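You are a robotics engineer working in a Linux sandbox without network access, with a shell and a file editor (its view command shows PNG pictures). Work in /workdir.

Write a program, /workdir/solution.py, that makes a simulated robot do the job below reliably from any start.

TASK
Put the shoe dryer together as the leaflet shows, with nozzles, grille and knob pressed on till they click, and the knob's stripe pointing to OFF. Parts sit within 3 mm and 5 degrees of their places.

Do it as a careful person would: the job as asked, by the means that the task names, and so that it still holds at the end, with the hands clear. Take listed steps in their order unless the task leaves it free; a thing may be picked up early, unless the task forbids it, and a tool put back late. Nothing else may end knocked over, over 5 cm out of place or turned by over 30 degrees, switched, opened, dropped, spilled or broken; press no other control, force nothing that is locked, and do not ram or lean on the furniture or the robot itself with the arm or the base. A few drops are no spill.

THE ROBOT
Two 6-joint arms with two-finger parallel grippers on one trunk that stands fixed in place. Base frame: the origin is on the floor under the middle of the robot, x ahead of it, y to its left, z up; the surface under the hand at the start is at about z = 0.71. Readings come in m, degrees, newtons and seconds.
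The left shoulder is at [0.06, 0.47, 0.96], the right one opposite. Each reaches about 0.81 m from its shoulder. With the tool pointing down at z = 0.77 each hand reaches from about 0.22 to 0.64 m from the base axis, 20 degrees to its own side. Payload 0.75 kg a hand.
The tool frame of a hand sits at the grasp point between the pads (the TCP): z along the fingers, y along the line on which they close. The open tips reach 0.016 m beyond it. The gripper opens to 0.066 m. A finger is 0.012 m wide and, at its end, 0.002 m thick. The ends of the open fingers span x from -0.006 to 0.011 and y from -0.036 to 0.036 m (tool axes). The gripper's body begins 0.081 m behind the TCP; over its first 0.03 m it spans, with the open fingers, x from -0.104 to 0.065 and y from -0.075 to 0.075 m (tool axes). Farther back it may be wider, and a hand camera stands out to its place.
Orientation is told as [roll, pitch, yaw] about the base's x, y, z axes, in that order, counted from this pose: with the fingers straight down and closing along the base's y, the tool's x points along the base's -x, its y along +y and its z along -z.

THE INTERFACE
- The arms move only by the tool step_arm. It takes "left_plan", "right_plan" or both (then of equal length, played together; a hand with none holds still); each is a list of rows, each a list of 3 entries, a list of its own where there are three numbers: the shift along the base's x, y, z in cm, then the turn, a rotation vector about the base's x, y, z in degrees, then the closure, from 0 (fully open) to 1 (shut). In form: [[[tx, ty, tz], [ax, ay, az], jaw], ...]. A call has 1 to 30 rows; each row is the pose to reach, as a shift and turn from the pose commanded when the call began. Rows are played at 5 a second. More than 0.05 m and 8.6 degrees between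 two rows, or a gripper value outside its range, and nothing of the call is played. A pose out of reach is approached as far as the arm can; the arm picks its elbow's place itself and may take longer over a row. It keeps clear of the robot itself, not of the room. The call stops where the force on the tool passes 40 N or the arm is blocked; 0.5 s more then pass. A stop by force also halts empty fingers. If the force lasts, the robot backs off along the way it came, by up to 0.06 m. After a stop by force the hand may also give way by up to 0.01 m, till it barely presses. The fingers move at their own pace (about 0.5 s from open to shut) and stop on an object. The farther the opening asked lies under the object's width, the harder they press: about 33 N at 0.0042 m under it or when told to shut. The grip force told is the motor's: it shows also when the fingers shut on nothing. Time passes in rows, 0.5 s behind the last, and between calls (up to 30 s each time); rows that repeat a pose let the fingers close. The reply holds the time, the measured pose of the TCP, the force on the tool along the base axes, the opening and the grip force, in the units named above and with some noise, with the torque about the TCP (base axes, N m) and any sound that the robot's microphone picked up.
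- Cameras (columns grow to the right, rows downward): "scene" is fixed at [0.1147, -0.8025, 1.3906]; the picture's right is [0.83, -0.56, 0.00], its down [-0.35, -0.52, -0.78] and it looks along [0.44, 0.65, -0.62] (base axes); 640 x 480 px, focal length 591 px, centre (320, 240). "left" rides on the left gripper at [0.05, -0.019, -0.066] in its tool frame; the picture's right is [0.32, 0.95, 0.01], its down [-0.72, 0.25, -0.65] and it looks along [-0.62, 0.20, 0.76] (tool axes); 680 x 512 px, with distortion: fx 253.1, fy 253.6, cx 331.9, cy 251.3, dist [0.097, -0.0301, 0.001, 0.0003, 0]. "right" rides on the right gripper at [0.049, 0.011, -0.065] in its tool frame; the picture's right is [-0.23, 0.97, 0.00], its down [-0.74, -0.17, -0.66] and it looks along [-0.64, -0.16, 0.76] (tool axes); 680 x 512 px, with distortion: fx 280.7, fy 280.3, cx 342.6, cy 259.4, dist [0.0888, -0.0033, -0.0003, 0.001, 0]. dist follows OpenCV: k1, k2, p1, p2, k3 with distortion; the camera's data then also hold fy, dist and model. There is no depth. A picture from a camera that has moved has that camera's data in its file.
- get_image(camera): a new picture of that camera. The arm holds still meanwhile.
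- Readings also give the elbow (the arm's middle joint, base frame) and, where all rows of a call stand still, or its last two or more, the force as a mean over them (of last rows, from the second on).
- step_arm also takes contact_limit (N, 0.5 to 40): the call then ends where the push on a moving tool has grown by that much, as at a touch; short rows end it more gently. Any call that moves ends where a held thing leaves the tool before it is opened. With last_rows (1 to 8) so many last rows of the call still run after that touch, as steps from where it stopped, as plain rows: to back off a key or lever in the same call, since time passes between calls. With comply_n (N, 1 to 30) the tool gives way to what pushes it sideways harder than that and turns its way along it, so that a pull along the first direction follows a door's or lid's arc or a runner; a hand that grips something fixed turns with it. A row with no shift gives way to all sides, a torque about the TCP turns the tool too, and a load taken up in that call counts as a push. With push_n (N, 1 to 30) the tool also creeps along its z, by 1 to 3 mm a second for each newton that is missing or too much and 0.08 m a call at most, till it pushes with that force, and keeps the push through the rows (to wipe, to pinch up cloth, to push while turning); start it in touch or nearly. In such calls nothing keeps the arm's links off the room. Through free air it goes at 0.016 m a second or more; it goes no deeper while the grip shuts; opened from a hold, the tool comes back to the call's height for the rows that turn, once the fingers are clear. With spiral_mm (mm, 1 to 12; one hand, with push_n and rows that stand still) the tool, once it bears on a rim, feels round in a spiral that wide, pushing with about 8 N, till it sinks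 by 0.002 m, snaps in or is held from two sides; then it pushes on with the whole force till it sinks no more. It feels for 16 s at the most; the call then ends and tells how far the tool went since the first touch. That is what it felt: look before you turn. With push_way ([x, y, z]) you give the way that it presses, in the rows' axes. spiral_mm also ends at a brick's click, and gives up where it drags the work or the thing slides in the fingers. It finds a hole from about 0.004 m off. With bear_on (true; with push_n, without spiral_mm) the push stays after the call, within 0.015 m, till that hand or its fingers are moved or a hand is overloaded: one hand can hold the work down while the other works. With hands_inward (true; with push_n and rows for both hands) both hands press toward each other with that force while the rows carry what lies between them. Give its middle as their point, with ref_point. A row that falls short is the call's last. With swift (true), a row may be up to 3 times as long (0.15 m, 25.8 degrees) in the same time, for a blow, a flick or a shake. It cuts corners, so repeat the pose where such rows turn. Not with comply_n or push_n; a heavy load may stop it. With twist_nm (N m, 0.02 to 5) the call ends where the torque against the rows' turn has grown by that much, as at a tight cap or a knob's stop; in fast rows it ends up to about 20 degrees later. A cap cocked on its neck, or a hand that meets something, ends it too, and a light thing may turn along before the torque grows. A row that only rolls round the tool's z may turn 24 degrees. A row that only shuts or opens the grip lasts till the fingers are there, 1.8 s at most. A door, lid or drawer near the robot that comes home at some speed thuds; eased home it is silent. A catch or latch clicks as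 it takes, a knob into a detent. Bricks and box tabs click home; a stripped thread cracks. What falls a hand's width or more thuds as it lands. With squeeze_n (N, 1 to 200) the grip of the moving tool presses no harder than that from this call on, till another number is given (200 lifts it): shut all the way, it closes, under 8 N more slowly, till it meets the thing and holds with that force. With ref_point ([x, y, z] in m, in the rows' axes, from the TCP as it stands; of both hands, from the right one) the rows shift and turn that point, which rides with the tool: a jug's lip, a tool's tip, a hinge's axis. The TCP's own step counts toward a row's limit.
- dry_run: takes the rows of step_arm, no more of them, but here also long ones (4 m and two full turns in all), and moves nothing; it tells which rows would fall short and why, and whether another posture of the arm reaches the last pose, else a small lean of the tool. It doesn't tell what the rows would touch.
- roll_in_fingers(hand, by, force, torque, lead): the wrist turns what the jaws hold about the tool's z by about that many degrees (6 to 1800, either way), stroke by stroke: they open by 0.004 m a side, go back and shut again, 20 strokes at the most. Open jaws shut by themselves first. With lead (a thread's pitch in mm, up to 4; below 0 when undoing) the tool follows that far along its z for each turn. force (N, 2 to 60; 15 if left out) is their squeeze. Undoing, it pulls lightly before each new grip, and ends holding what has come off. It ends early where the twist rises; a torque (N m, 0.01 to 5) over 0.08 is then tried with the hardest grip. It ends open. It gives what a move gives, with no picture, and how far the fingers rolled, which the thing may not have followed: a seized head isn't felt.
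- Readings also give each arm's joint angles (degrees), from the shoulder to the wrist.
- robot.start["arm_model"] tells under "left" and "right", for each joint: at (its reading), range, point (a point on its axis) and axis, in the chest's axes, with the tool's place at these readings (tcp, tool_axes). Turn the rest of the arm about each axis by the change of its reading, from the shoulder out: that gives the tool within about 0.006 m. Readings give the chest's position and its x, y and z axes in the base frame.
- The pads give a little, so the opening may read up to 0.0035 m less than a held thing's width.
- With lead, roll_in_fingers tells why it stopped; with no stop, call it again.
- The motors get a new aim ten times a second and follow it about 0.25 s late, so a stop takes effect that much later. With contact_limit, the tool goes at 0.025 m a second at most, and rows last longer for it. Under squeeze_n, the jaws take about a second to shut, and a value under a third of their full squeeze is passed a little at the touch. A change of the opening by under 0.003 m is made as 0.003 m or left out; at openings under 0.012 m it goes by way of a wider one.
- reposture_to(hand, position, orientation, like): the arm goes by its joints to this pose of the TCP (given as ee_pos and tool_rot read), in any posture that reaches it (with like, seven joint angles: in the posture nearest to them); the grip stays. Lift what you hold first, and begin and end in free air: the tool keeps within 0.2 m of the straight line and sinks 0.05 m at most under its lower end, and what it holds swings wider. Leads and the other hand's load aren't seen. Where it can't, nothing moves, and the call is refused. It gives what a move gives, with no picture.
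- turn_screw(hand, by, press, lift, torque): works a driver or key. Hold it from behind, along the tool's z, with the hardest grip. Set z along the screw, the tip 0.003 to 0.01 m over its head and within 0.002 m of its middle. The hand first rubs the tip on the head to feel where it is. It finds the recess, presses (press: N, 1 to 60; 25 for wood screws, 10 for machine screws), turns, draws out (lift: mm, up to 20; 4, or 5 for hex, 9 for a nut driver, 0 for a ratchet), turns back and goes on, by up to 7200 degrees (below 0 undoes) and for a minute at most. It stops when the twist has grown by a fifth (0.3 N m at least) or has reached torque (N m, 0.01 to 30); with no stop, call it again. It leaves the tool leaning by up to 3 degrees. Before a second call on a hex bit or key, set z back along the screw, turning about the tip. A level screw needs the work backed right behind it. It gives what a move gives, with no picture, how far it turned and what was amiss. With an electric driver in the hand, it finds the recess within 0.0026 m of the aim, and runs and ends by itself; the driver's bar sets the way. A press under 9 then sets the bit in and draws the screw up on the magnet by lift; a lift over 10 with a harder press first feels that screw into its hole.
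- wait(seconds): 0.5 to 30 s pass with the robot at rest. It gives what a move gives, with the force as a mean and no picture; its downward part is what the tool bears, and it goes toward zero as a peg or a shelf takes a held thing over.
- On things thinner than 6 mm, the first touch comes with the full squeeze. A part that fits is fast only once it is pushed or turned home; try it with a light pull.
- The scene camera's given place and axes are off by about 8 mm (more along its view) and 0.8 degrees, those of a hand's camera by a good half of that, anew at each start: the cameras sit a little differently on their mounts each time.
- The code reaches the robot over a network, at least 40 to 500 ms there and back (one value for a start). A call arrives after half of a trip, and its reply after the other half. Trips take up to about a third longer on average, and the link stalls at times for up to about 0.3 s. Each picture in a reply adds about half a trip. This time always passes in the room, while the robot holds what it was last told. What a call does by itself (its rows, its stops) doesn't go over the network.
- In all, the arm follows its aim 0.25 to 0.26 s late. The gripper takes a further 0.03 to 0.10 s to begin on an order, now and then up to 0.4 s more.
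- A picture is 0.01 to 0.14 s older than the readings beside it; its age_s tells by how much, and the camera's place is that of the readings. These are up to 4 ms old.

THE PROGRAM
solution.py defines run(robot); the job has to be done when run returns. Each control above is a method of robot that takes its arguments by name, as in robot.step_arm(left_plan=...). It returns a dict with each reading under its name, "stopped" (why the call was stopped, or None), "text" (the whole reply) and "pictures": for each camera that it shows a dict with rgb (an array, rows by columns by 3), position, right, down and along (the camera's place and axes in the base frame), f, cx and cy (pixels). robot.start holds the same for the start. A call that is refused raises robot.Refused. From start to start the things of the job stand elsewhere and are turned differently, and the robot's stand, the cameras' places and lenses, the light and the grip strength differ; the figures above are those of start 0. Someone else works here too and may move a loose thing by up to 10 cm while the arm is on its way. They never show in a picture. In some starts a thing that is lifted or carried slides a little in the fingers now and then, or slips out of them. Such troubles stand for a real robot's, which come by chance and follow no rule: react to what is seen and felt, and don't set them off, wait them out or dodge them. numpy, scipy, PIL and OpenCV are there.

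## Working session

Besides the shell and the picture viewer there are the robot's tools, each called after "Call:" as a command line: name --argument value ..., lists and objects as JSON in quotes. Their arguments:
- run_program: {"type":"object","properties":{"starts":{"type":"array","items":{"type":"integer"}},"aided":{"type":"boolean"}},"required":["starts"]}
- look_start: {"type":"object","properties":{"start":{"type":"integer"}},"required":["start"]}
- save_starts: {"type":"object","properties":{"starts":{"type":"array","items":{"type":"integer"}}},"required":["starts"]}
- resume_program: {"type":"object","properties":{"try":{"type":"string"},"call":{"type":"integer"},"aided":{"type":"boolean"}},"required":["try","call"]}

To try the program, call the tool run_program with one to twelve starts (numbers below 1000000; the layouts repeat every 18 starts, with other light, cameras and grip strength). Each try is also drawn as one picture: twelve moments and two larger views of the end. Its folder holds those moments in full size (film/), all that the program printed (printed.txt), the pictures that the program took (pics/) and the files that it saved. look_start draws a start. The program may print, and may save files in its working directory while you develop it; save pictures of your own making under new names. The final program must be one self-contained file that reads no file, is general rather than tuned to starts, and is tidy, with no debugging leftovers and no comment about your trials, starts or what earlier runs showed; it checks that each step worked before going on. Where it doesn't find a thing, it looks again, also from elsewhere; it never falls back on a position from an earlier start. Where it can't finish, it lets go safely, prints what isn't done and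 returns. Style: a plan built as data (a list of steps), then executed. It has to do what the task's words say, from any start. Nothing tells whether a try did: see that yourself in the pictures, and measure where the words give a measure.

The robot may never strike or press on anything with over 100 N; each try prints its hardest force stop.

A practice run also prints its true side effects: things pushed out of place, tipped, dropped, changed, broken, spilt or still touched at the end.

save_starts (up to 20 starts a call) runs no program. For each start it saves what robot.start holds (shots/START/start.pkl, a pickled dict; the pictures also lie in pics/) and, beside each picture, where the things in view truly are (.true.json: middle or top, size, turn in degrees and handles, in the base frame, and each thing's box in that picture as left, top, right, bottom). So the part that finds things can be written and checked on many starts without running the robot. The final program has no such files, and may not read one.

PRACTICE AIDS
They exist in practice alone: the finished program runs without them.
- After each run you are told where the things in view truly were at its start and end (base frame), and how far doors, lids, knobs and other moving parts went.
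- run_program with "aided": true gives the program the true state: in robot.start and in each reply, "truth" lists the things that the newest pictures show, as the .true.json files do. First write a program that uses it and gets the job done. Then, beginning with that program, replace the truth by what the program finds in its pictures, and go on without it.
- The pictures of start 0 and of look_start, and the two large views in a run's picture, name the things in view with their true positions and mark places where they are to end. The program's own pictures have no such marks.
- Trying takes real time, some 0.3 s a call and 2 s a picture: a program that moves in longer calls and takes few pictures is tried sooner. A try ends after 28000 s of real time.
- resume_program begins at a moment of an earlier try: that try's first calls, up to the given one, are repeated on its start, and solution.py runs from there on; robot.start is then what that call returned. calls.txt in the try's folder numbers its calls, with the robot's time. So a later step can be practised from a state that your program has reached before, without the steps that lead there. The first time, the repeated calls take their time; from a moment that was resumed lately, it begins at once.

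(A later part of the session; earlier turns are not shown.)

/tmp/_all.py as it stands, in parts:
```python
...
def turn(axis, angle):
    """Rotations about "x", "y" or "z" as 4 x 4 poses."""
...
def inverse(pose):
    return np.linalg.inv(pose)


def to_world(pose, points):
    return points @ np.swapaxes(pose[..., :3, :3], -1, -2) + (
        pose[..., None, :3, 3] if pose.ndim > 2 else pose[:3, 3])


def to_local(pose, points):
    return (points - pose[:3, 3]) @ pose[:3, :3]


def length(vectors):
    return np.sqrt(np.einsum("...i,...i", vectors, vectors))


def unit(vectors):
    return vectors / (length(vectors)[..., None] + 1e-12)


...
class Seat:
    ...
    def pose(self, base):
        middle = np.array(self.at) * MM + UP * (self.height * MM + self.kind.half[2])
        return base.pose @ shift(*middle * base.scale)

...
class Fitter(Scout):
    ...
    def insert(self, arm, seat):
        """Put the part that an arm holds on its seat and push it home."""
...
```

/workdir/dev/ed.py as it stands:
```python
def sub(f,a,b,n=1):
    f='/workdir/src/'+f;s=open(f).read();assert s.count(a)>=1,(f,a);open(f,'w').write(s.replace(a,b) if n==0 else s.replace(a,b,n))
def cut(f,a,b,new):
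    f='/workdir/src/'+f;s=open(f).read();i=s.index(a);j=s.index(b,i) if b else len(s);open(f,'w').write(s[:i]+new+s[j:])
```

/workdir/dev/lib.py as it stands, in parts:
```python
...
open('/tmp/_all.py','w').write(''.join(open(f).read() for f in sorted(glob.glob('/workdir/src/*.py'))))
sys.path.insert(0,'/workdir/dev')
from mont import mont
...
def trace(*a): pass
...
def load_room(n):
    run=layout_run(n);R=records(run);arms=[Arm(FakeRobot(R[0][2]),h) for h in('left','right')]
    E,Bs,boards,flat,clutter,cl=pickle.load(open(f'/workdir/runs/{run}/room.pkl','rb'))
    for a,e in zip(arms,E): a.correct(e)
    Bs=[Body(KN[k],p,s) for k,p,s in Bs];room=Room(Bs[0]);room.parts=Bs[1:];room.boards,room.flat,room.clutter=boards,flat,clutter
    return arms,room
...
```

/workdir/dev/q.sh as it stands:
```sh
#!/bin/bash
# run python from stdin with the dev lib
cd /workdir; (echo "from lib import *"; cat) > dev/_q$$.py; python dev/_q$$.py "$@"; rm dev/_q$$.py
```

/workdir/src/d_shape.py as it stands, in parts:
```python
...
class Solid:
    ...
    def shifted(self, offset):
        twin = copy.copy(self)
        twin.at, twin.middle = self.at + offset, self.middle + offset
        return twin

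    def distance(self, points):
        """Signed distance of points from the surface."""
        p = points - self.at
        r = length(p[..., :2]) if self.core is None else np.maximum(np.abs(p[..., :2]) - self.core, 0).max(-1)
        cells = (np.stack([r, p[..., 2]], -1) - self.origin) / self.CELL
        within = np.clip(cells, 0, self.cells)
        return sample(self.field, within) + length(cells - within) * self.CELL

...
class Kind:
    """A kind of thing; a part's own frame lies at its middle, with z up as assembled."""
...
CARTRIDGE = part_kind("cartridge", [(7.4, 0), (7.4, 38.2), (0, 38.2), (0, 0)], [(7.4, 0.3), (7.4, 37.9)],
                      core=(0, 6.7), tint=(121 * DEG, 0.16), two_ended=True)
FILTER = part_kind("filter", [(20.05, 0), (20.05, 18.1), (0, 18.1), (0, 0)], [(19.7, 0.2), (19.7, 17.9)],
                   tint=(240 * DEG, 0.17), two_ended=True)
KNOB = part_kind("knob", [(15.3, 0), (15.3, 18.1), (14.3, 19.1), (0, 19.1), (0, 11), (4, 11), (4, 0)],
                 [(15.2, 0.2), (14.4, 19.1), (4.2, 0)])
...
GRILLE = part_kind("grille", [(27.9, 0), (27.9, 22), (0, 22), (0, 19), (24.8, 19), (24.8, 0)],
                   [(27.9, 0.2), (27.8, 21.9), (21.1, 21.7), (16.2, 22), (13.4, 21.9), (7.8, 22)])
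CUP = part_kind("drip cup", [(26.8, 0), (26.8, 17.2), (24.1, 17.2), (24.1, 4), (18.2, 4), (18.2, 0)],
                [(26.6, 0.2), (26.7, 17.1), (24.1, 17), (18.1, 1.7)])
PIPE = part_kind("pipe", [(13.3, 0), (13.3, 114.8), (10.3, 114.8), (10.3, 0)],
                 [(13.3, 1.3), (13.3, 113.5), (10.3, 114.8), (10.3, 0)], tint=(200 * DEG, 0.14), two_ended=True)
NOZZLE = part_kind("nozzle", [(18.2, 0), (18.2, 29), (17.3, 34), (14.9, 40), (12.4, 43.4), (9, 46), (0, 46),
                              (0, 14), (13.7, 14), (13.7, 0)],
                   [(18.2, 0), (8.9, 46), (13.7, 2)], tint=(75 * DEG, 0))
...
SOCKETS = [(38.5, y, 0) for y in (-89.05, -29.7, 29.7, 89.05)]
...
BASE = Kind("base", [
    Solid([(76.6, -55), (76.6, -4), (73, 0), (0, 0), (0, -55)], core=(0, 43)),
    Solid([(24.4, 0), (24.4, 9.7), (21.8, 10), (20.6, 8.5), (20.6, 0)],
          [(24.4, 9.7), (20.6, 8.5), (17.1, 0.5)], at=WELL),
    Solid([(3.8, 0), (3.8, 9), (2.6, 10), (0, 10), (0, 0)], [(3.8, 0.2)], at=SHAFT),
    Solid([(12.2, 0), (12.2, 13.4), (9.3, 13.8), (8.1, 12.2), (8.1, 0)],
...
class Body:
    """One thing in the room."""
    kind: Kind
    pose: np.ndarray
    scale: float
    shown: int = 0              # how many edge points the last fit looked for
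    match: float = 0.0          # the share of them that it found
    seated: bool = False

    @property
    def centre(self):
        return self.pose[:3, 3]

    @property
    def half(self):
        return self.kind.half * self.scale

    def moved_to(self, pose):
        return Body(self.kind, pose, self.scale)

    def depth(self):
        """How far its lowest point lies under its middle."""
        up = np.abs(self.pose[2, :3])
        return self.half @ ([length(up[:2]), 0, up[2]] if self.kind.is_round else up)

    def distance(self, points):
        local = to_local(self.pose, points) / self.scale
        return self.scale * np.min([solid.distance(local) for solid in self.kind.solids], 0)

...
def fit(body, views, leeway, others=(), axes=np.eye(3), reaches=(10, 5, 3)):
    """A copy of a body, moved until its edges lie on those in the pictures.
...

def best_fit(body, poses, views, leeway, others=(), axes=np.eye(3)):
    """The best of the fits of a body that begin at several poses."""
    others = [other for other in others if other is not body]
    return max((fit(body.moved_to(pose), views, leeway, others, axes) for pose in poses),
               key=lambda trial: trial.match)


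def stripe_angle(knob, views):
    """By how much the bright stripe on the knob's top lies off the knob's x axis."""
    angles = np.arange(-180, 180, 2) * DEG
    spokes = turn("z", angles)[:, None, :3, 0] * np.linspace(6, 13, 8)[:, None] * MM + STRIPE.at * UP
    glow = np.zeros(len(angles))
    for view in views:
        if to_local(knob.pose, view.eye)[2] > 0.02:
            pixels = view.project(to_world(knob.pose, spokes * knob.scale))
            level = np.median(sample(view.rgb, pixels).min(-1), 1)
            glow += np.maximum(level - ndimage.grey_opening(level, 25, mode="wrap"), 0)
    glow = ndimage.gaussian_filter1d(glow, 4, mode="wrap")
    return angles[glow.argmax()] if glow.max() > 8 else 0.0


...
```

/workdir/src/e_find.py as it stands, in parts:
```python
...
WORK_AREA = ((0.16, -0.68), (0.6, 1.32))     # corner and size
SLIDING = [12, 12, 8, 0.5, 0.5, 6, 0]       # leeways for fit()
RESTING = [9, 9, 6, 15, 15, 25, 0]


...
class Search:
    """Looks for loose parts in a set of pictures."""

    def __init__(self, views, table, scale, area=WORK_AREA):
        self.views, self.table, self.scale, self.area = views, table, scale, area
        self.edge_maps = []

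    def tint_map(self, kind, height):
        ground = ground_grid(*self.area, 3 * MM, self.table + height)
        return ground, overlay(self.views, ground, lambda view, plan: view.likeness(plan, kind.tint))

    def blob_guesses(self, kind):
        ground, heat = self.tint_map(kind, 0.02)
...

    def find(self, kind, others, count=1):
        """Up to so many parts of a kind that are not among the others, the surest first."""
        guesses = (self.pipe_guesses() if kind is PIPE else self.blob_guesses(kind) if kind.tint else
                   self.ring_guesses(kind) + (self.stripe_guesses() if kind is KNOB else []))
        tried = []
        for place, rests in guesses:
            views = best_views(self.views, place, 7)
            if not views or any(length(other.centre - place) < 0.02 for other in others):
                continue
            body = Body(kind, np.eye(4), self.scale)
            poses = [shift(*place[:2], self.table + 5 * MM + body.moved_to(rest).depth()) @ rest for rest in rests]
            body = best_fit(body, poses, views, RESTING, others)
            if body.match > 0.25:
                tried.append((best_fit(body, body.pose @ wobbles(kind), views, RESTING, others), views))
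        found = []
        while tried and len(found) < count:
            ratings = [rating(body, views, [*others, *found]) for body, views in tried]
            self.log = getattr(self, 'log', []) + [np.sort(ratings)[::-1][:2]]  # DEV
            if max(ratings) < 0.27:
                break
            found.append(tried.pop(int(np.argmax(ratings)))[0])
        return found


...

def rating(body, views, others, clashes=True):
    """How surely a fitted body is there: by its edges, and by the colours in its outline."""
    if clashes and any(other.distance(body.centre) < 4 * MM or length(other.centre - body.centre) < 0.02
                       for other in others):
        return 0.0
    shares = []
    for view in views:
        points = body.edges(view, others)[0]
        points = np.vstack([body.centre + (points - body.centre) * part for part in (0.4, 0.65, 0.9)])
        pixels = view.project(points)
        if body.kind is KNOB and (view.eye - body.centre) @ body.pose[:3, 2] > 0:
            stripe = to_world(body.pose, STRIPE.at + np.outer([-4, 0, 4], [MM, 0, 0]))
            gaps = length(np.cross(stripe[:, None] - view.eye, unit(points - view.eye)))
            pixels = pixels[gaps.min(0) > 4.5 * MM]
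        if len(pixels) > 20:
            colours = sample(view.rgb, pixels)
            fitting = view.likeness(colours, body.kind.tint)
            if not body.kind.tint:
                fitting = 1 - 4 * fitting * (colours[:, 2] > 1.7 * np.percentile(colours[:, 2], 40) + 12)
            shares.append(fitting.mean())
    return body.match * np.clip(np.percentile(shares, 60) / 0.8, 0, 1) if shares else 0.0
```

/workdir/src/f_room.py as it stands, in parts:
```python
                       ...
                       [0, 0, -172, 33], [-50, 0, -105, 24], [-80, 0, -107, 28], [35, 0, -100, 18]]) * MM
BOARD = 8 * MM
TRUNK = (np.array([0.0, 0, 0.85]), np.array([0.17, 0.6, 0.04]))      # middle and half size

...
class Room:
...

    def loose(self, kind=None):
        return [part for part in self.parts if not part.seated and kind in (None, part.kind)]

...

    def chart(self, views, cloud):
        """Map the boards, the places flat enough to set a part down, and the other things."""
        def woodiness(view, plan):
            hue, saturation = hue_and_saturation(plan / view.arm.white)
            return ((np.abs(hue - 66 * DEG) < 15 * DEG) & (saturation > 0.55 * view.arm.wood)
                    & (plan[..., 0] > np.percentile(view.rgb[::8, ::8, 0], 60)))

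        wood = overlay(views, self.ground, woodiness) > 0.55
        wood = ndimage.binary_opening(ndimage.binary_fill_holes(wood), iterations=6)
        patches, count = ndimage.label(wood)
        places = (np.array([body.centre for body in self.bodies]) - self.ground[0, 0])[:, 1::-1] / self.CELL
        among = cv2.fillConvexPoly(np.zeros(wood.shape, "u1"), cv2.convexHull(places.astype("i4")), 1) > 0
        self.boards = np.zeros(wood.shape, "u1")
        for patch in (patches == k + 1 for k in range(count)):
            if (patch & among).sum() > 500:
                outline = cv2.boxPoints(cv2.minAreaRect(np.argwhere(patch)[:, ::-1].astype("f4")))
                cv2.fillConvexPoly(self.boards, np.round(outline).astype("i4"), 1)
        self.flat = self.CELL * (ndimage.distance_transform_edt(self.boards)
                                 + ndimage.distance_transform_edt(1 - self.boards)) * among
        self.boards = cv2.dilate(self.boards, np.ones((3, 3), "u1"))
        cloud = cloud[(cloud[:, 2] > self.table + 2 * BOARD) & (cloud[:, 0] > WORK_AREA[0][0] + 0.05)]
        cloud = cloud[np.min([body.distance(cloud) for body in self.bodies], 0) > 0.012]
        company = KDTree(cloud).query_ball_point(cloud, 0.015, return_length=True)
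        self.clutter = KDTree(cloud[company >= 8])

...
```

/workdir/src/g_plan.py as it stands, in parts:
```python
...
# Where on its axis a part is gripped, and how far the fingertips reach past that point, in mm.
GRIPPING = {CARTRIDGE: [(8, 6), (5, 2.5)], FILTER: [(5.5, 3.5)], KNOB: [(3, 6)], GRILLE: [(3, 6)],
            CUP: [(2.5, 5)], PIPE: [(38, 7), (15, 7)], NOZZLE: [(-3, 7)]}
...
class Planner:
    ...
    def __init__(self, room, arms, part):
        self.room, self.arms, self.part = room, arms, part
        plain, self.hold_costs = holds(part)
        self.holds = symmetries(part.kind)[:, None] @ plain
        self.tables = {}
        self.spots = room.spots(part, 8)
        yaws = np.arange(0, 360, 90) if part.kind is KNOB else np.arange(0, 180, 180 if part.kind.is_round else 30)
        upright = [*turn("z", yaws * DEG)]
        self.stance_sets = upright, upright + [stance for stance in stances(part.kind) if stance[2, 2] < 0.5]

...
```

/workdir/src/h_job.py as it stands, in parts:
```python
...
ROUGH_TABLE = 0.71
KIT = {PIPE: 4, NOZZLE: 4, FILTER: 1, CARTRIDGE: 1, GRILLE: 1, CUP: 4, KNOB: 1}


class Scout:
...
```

```bash
cd /workdir && grep -v settle runs/012_start19/log.txt | cut -c1-170 | sed -n 1,110p; grep -h dryer runs/012_*/log.txt | awk '{print int($4*20)/20}' | sort | uniq -c
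```

```text
72 base 0.20 0.72 [0.47 0.00 0.76] 0.99
72 found pipe ([0.543, -0.222, 0.769], 0, 0.71) ([0.579, -0.297, 0.77], 0, 0.7) ([0.528, 0.205, 0.77], 0, 0.64) ([0.538, 0.36, 0.77], 0, 0.52)
72 found nozzle ([0.332, 0.451, 0.722], 90, 0.77) ([0.343, -0.13, 0.722], 90, 0.76) ([0.395, 0.225, 0.735], 1, 0.65) ([0.365, -0.355, 0.729], 88, 0.64)
72 found filter ([0.459, 0.412, 0.717], 14, 0.72)
72 found cartridge ([0.363, -0.292, 0.73], 1, 0.6)
72 found grille ([0.331, 0.223, 0.723], 0, 0.79)
72 found drip cup ([0.491, -0.173, 0.721], 1, 0.7) ([0.448, -0.246, 0.72], 0, 0.7) ([0.464, 0.227, 0.721], 1, 0.68) ([0.464, 0.354, 0.721], 1, 0.61)
72 found knob ([0.343, -0.213, 0.721], 1, 0.64)
72 ==== cartridge right lean 15.00 cost 0.33 seat
74 seen [ 0.04 -0.24 -0.02] 1.43 0.51 0.51 77
76 seen [-0.32  0.34 -0.14] 0.79 0.51 0.51 98
78 seen [-0.15  0.23  0.01] 0.45 0.44 0.44 126
79 closed 13.90 14.61
81 inhand [ 4.51 -0.06 18.56] 0.58 0.62 [-0.43 -0.04  0.85] 1.38 13.90 
83 dryer 0.17 0.71 216
85 inhand [ 4.50  0.02 18.62] 0.52 0.56 [-0.16 -0.00  0.03] 1.52 13.90 
89 dip 0 [-0.30 -0.03 -2.85]
90 push 2 [-0.13  0.57  8.48] [-2.9, -3.6, 4.2] 
91 push 4 [0.04 0.64 6.98] [-1.4, -1.6, 6.7] 
92 push 9 [0.08 0.35 4.78] [3.7, 3.0, 12.3] 
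93 push 14 [-0.34 -0.17 -0.32] [-3.9, -3.6, 16.2] 
94 push 18 [-0.30 -0.14 -0.62] [-4.3, -6.1, 20.0] 
95 push 3 [-0.40 -0.03 -0.62] [-5.5, -8.4, 8.8] 
96 push 22 [-0.14  0.40 -0.92] [6.6, 6.9, 26.1] 
97 push 0 [-0.44  0.33 -0.72] [-1.3, -1.0, -0.8] 
104 dryer 0.34 0.75 550
104 RESULT cartridge [ 0.32 -0.79  0.10] 0.45 0.49 [ 0.46 -0.53  2.58]
104 ==== filter left lean 0.00 cost 0.04 seat
107 seen [ 0.33 -0.21  0.25] 0.36 0.52 0.52 80
109 seen [-0.31 -0.10  0.23] 1.37 0.57 0.57 98
111 seen [-0.10 -0.02 -0.00] 0.59 0.51 0.51 128
112 closed 37.90 39.59
114 inhand [ 3.90  0.05 19.35] 0.46 0.46 [-0.08  0.02  0.11] 0.28 37.90 
116 dryer 0.16 0.72 181
118 inhand [ 3.60 -0.21 19.34] 0.63 0.66 [-0.09 -0.06  0.15] 0.40 37.90 
120 dip 0 [ 0.27 -0.22 -3.00]
121 push 2 [-0.27  0.63  1.07] [-2.2, 0.5, 2.3] 
122 push 4 [-0.27  0.43  0.77] [0.6, -0.5, 7.5] 
123 push 0 [0.23 0.37 1.06] [-4.9, 6.6, -1.4] 
129 dryer 0.20 0.62 481
129 RESULT filter [ 0.59 -0.12  0.05] 0.54 0.59 [0.65 0.18 2.04]
129 ==== knob right lean 0.00 cost 0.08 seat
132 seen [-0.08 -0.06 -0.06] 0.38 0.45 0.45 75
134 seen [ 0.16 -0.24 -0.23] 0.20 0.39 0.39 92
136 seen [ 0.26  0.46 -0.02] 0.54 0.38 0.38 122
137 closed 28.60 30.21
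139 inhand [ 2.88  0.00 14.35] 0.46 0.16 [-10.64   0.08   5.80] 165.10 28.60 
142 dryer 0.22 0.65 222
144 inhand [ 2.58  0.02 14.23] 0.60 0.42 [-0.82  0.03  0.64] 6.78 28.60 
147 dip 0 [ 0.10  0.23 -4.25]
148 push 4 [0.27 0.09 1.24] [0.9, 1.1, 7.4] 
149 push 9 [0.60 0.27 0.73] [-3.9, -3.8, 15.1] 
150 push 14 [ 0.60  0.07 -0.07] [5.0, 4.1, 17.1] snap
151 push 0 [0.48 0.03 0.14] [1.0, 1.7, -8.1] snap
157 dryer 0.42 0.69 428
157 RESULT knob [ 0.59 -0.35  0.42] 0.65 0.71 [ 0.38 -0.40  2.79]
157 ==== grille left lean 0.00 cost 0.00 seat
160 seen [ 0.23 -0.02 -0.06] 0.36 0.66 0.66 272
162 seen [ 0.09  0.10 -0.06] 0.34 0.63 0.63 338
167 seen [-0.21 -0.10 -0.00] 0.34 0.50 0.50 420
168 closed 53.90 55.09
170 inhand [ 3.14  0.26 13.79] 0.51 0.18 [-1.76 -0.29  2.99] 20.66 53.90 
172 dryer 0.24 0.61 156
174 inhand [ 2.92 -0.04 13.89] 0.58 0.20 [-0.60  0.65  3.11] 20.96 53.90 
177 dip 0 [ 0.25  0.38 -3.71]
178 push 2 [0.02 0.28 1.76] [2.3, -2.7, 2.6] 
179 push 4 [0.19 0.03 1.27] [3.5, -3.1, 10.4] 
180 push 9 [ 0.40 -0.06  1.27] [-1.3, 2.9, 14.5] 
181 push 14 [ 0.49 -0.17  1.27] [1.6, -1.8, 17.6] 
182 push 18 [ 0.20 -0.26 -0.03] [-1.2, -1.1, 20.6] snap
183 push 0 [-0.02 -0.22 -0.04] [-2.1, 2.2, -6.0] snap
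189 dryer 0.40 0.65 435
189 RESULT grille [0.45 0.43 0.17] 0.64 0.65 [0.43 0.35 0.54]
189 ==== drip cup left lean 18.00 cost 0.50 seat
191 seen [ 0.31 -0.31  0.36] 0.13 0.59 0.59 213
193 seen [-0.10 -0.21  0.21] 0.37 0.55 0.55 254
195 seen [-0.63 -0.03 -0.10] 0.48 0.41 0.41 292
196 closed 49.20 52.91
198 inhand [ 4.22 -0.18 13.47] 0.47 0.45 [-0.91  0.08  1.21] 0.22 49.20 
200 dryer 0.64 0.64 257
202 inhand [ 4.30 -0.32 13.69] 0.55 0.55 [-0.49  0.02  0.74] 0.11 49.20 
205 dip 0 [ 0.26 -0.29 -0.74]
206 push 2 [ 0.46 -0.29 27.20] [-2.9, 3.7, 9.8] 
207 push 6 [ 0.42 -0.24 27.22] [-2.5, 2.6, 11.4] 
209 inhand [ 4.32  0.01 13.58] 0.56 0.41 [-0.18 -0.09 -0.23] 1.81 49.20 
212 dip 0.40 [ 2.24 -1.14 -1.08]
213 push 2 [ 2.11 -1.02 26.85] [-7.7, 6.8, 6.7] 
214 push 6 [ 2.16 -1.01 26.74] [-2.8, 2.6, 10.7] 
216 inhand [ 4.20  0.02 13.58] 0.57 0.56 [-0.45  0.05  0.67] 0.31 49.20 
220 dip 0.55 [-1.26  0.52 -6.06]
222 push 4 [ 0.05 -0.21  0.58] [-1.0, 1.9, 7.7] 
223 push 0 [-0.08  0.12  0.47] [-5.2, 5.9, -0.3] 
229 dryer 0.20 0.70 791
229 RESULT drip cup [0.22 0.13 0.07] 0.76 0.77 [0.22 0.04 0.40]
229 ==== drip cup right lean 24.00 cost 0.49 seat
232 seen [ 0.23 -0.26  0.02] 0.47 0.75 0.75 202
234 seen [0.03 0.14 0.11] 0.34 0.63 0.63 240
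236 seen [ 0.10 -0.15 -0.02] 0.46 0.54 0.54 268
237 closed 50.30 52.91
239 inhand [ 3.13  0.05 14.16] 0.44 0.32 [-1.33 -0.34 13.78] 13.17 50.30 
241 dryer 0.24 0.71 471
243 inhand [ 3.34  0.09 14.42] 0.58 0.60 [-0.48 -0.04  0.76] 0.36 50.10 
245 dip 0 [-0.05 -0.53 -3.72]
246 push 2 [-0.89 -1.54 16.63] [2.7, 1.9, 2.5] 
248 push 4 [ 0.43  0.40 -0.05] [-1.6, 0.0, 7.0] 
249 push 0 [-0.02  0.39  0.64] [-0.2, -0.4, -0.5] 
255 dryer 0.52 0.76 902
255 RESULT drip cup [0.92 0.21 0.16] 0.77 0.77 [0.92 0.13 0.81]
255 ==== drip cup right lean 12.00 cost 0.34 seat
257 seen [ 0.37  0.30 -0.18] 1.09 0.59 0.59 208
      2 0.4
      1 0.45
      7 0.5
     18 0.55
     79 0.6
    154 0.65
    155 0.7
     39 0.75
      4 0.8
```

```bash
cd /workdir && cp -r src dev/src_run012 && cat > /tmp/e.py <<'E'
import sys; sys.path.insert(0,'/workdir/dev')
from ed import *
# --- shapes
sub('d_shape.py',""", tint=(200 * DEG, 0.14), two_ended=True)""",""", tint=(200 * DEG, 0.14))""")
sub('d_shape.py',"""    seated: bool = False
""","""    seat: "Seat" = None         # where it sits on the base
    lost: bool = False          # it is no longer at its pose
    doubts: int = 0             # how often it has seemed so in this place
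""")
sub('d_shape.py',"""    def depth(self):""","""    def doubt(self, seen, least=0.17, patience=1):
        \"\"\"Count as lost if a fit hardly finds its edges, unless searches have belied that so often.\"\"\"
        if seen.shown >= 35 and seen.match < least and self.doubts < patience:
            self.lost, self.doubts = True, self.doubts + 1
            trace("LOST", self.kind.name, self.centre * 100, seen.match, seen.shown)  # DEV

    def depth(self):""")
cut('d_shape.py',"def best_fit(","def stripe_angle",'''def best_fit(body, poses, views, leeway, others=(), **manner):
    """The best of the fits of a body that begin at several poses."""
    others = [other for other in others if other is not body]
    return max((fit(body.moved_to(pose), views, leeway, others, **manner) for pose in poses),
               key=lambda trial: trial.match)


def likelier(expected, other):
    """Of two fits the expected one, unless the other is clearly better."""
    return other if other.match > expected.match + 0.1 else expected


''')
# --- finding
sub('e_find.py',"""SLIDING = [12, 12, 8, 0.5, 0.5, 6, 0]       # leeways for fit()
RESTING = [9, 9, 6, 15, 15, 25, 0]
""","""RESTING = [9, 9, 6, 15, 15, 25, 0]           # the leeway for fitting a part that lies about
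""")
sub('e_find.py','''    """Looks for loose parts in a set of pictures."""

    def __init__(self, views, table, scale, area=WORK_AREA):
        self.views, self.table, self.scale, self.area = views, table, scale, area''','''    """Looks in a set of pictures for loose parts that rest at about one level."""

    def __init__(self, views, level, scale, area=WORK_AREA):
        self.views, self.level, self.scale, self.area = views, level, scale, area''')
sub('e_find.py','self.table','self.level',0)
sub('e_find.py','''    def find(self, kind, others, count=1):
        """Up to so many parts of a kind that are not among the others, the surest first."""''','''    def candidates(self, kind, others):
        """What may be parts of a kind apart from the others, each with the pictures that show it."""''')
cut('e_find.py',"        found = []\n        while tried","def rating",'''        return tried


def surest(candidates, others, count, least):
    """Up to so many of the candidates, each in a place of its own and with a rating of at least so much."""
    found = []
    while candidates and len(found) < count:
        ratings = [rating(body, views, [*others, *found]) for body, views in candidates]
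        trace("rated", candidates[0][0].kind.name, np.sort(ratings)[::-1][:3])  # DEV
        if max(ratings) < least:
            break
        found.append(candidates.pop(int(np.argmax(ratings)))[0])
    return found


def wobbles(kind):
    """Small turns, and an about-turn, that get a fit out of a false rest."""
    tips = [turn(axis, angle * DEG) for axis in "xy" for angle in (-18, 18)]
    return np.array([np.eye(4), *tips, turn("x", np.pi)])[:1 if kind is PIPE else 5 if kind.two_ended else 6]


''')
cut('e_find.py',"def rating","    shares = []",'''def rating(body, views, others):
    """How surely a fitted body is there: by its edges, and by the colours in its outline."""
    if any(other.distance(body.centre) < 4 * MM or length(other.centre - body.centre) < 0.02 * other.kind.is_part
           for other in others):
        return 0.0
''')
sub('e_find.py',"any(length(other.centre - place) < 0.02 for other in others)","any(other.kind.is_part and length(other.centre - place) < 0.02 for other in others)")
# --- room
cut('f_room.py',"    def loose(","    def chart",'''    def known(self):
        """The bodies that pictures should show; the hands keep clear of the lost ones' places as well."""
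        return [body for body in self.bodies if not body.lost]

    def loose(self, kind=None):
        return [part for part in self.parts if not part.seat and not part.lost and kind in (None, part.kind)]

    def seated(self, kind=None):
        return [part for part in self.parts if part.seat and kind in (None, part.kind)]

    def missing(self, kind):
        return KIT[kind] - len(self.loose(kind) + self.seated(kind))

    def note(self, found):
        """Enter a part that a search has found, in place of the nearest lost one of its kind."""
        lost = [part for part in self.parts if part.lost and part.kind is found.kind]
        if lost:
            old = min(lost, key=lambda part: length(part.centre - found.centre))
            way = found.centre - old.centre
            found.doubts = old.doubts if length(way) < 4 * MM else 0
            # A pipe's ends look alike; its top lies toward where it has fallen.
            top = old.pose[:3, 2] + old.pose[2, 2] * unit(way * [1, 1, 0])
            if found.kind is PIPE and found.pose[:3, 2] @ top < 0:
                found.pose = found.pose @ turn("x", np.pi)
            self.parts.remove(old)
        self.parts.append(found)

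    def dryer(self):
        """The base and the parts that sit on it, as one body."""
        solids = [solid.shifted(to_local(self.base.pose, part.centre) / self.base.scale)
                  for part in self.seated() for solid in part.kind.solids]
        return Body(Kind("dryer", BASE.solids + solids, is_part=False), self.base.pose, self.base.scale)

    def move_dryer(self, pose):
        move = pose @ inverse(self.base.pose)
        for body in [self.base, *self.seated()]:
            body.pose = move @ body.pose

''')
sub('f_room.py',"""BOARD = 8 * MM
""","""KIT = {PIPE: 4, NOZZLE: 4, FILTER: 1, CARTRIDGE: 1, GRILLE: 1, CUP: 4, KNOB: 1}
BOARD = 8 * MM
""")
# --- grips
sub('g_plan.py',"FILTER: [(5.5, 3.5)]","FILTER: [(3.5, 4)]")
E
python /tmp/e.py; dev/q.sh <<'E'
for n in range(18):
    arms,room=load_room(n);S=to_world(room.base.pose,np.array(SOCKETS)*MM)
    print(n,np.min([length((S-a.shoulder)[:,:2]) for a in arms],0).max().round(3),np.min([length((S-a.shoulder)) for a in arms],0).max().round(3),room.base.centre*100,round(np.arctan2(room.base.pose[1,0],room.base.pose[0,0])/DEG))
E
```

```text
0 0.68 0.708 [51.37 -9.52 76.57] -7
1 0.631 0.662 [ 47.12   0.10  76.16] 2
2 0.674 0.7 [52.44 -7.73 77.13] 4
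3 0.648 0.679 [47.70 -3.88 75.84] 0
4 0.702 0.729 [55.50 -9.50 76.47] 6
5 0.663 0.69 [49.43 -7.30 77.19] -5
6 0.593 0.625 [ 46.55 -17.02  76.51] -5
7 0.631 0.662 [47.55 -6.23 75.79] 3
8 0.696 0.722 [54.60 -9.76 76.80] 3
9 0.64 0.666 [ 47.42   5.99  77.75] 5
10 0.614 0.645 [ 44.04 -11.27  76.09] -3
11 0.568 0.598 [ 42.65 -16.23  77.45] -2
12 0.637 0.665 [ 47.43   5.16  76.93] 3
13 0.645 0.676 [48.59 -5.19 75.99] 5
14 0.653 0.681 [48.25 -2.16 76.61] 0
15 0.674 0.699 [ 54.06 -13.14  77.62] -2
16 0.622 0.651 [ 50.60 -16.02  76.83] 6
17 0.636 0.665 [46.73 -2.09 76.54] 7
```

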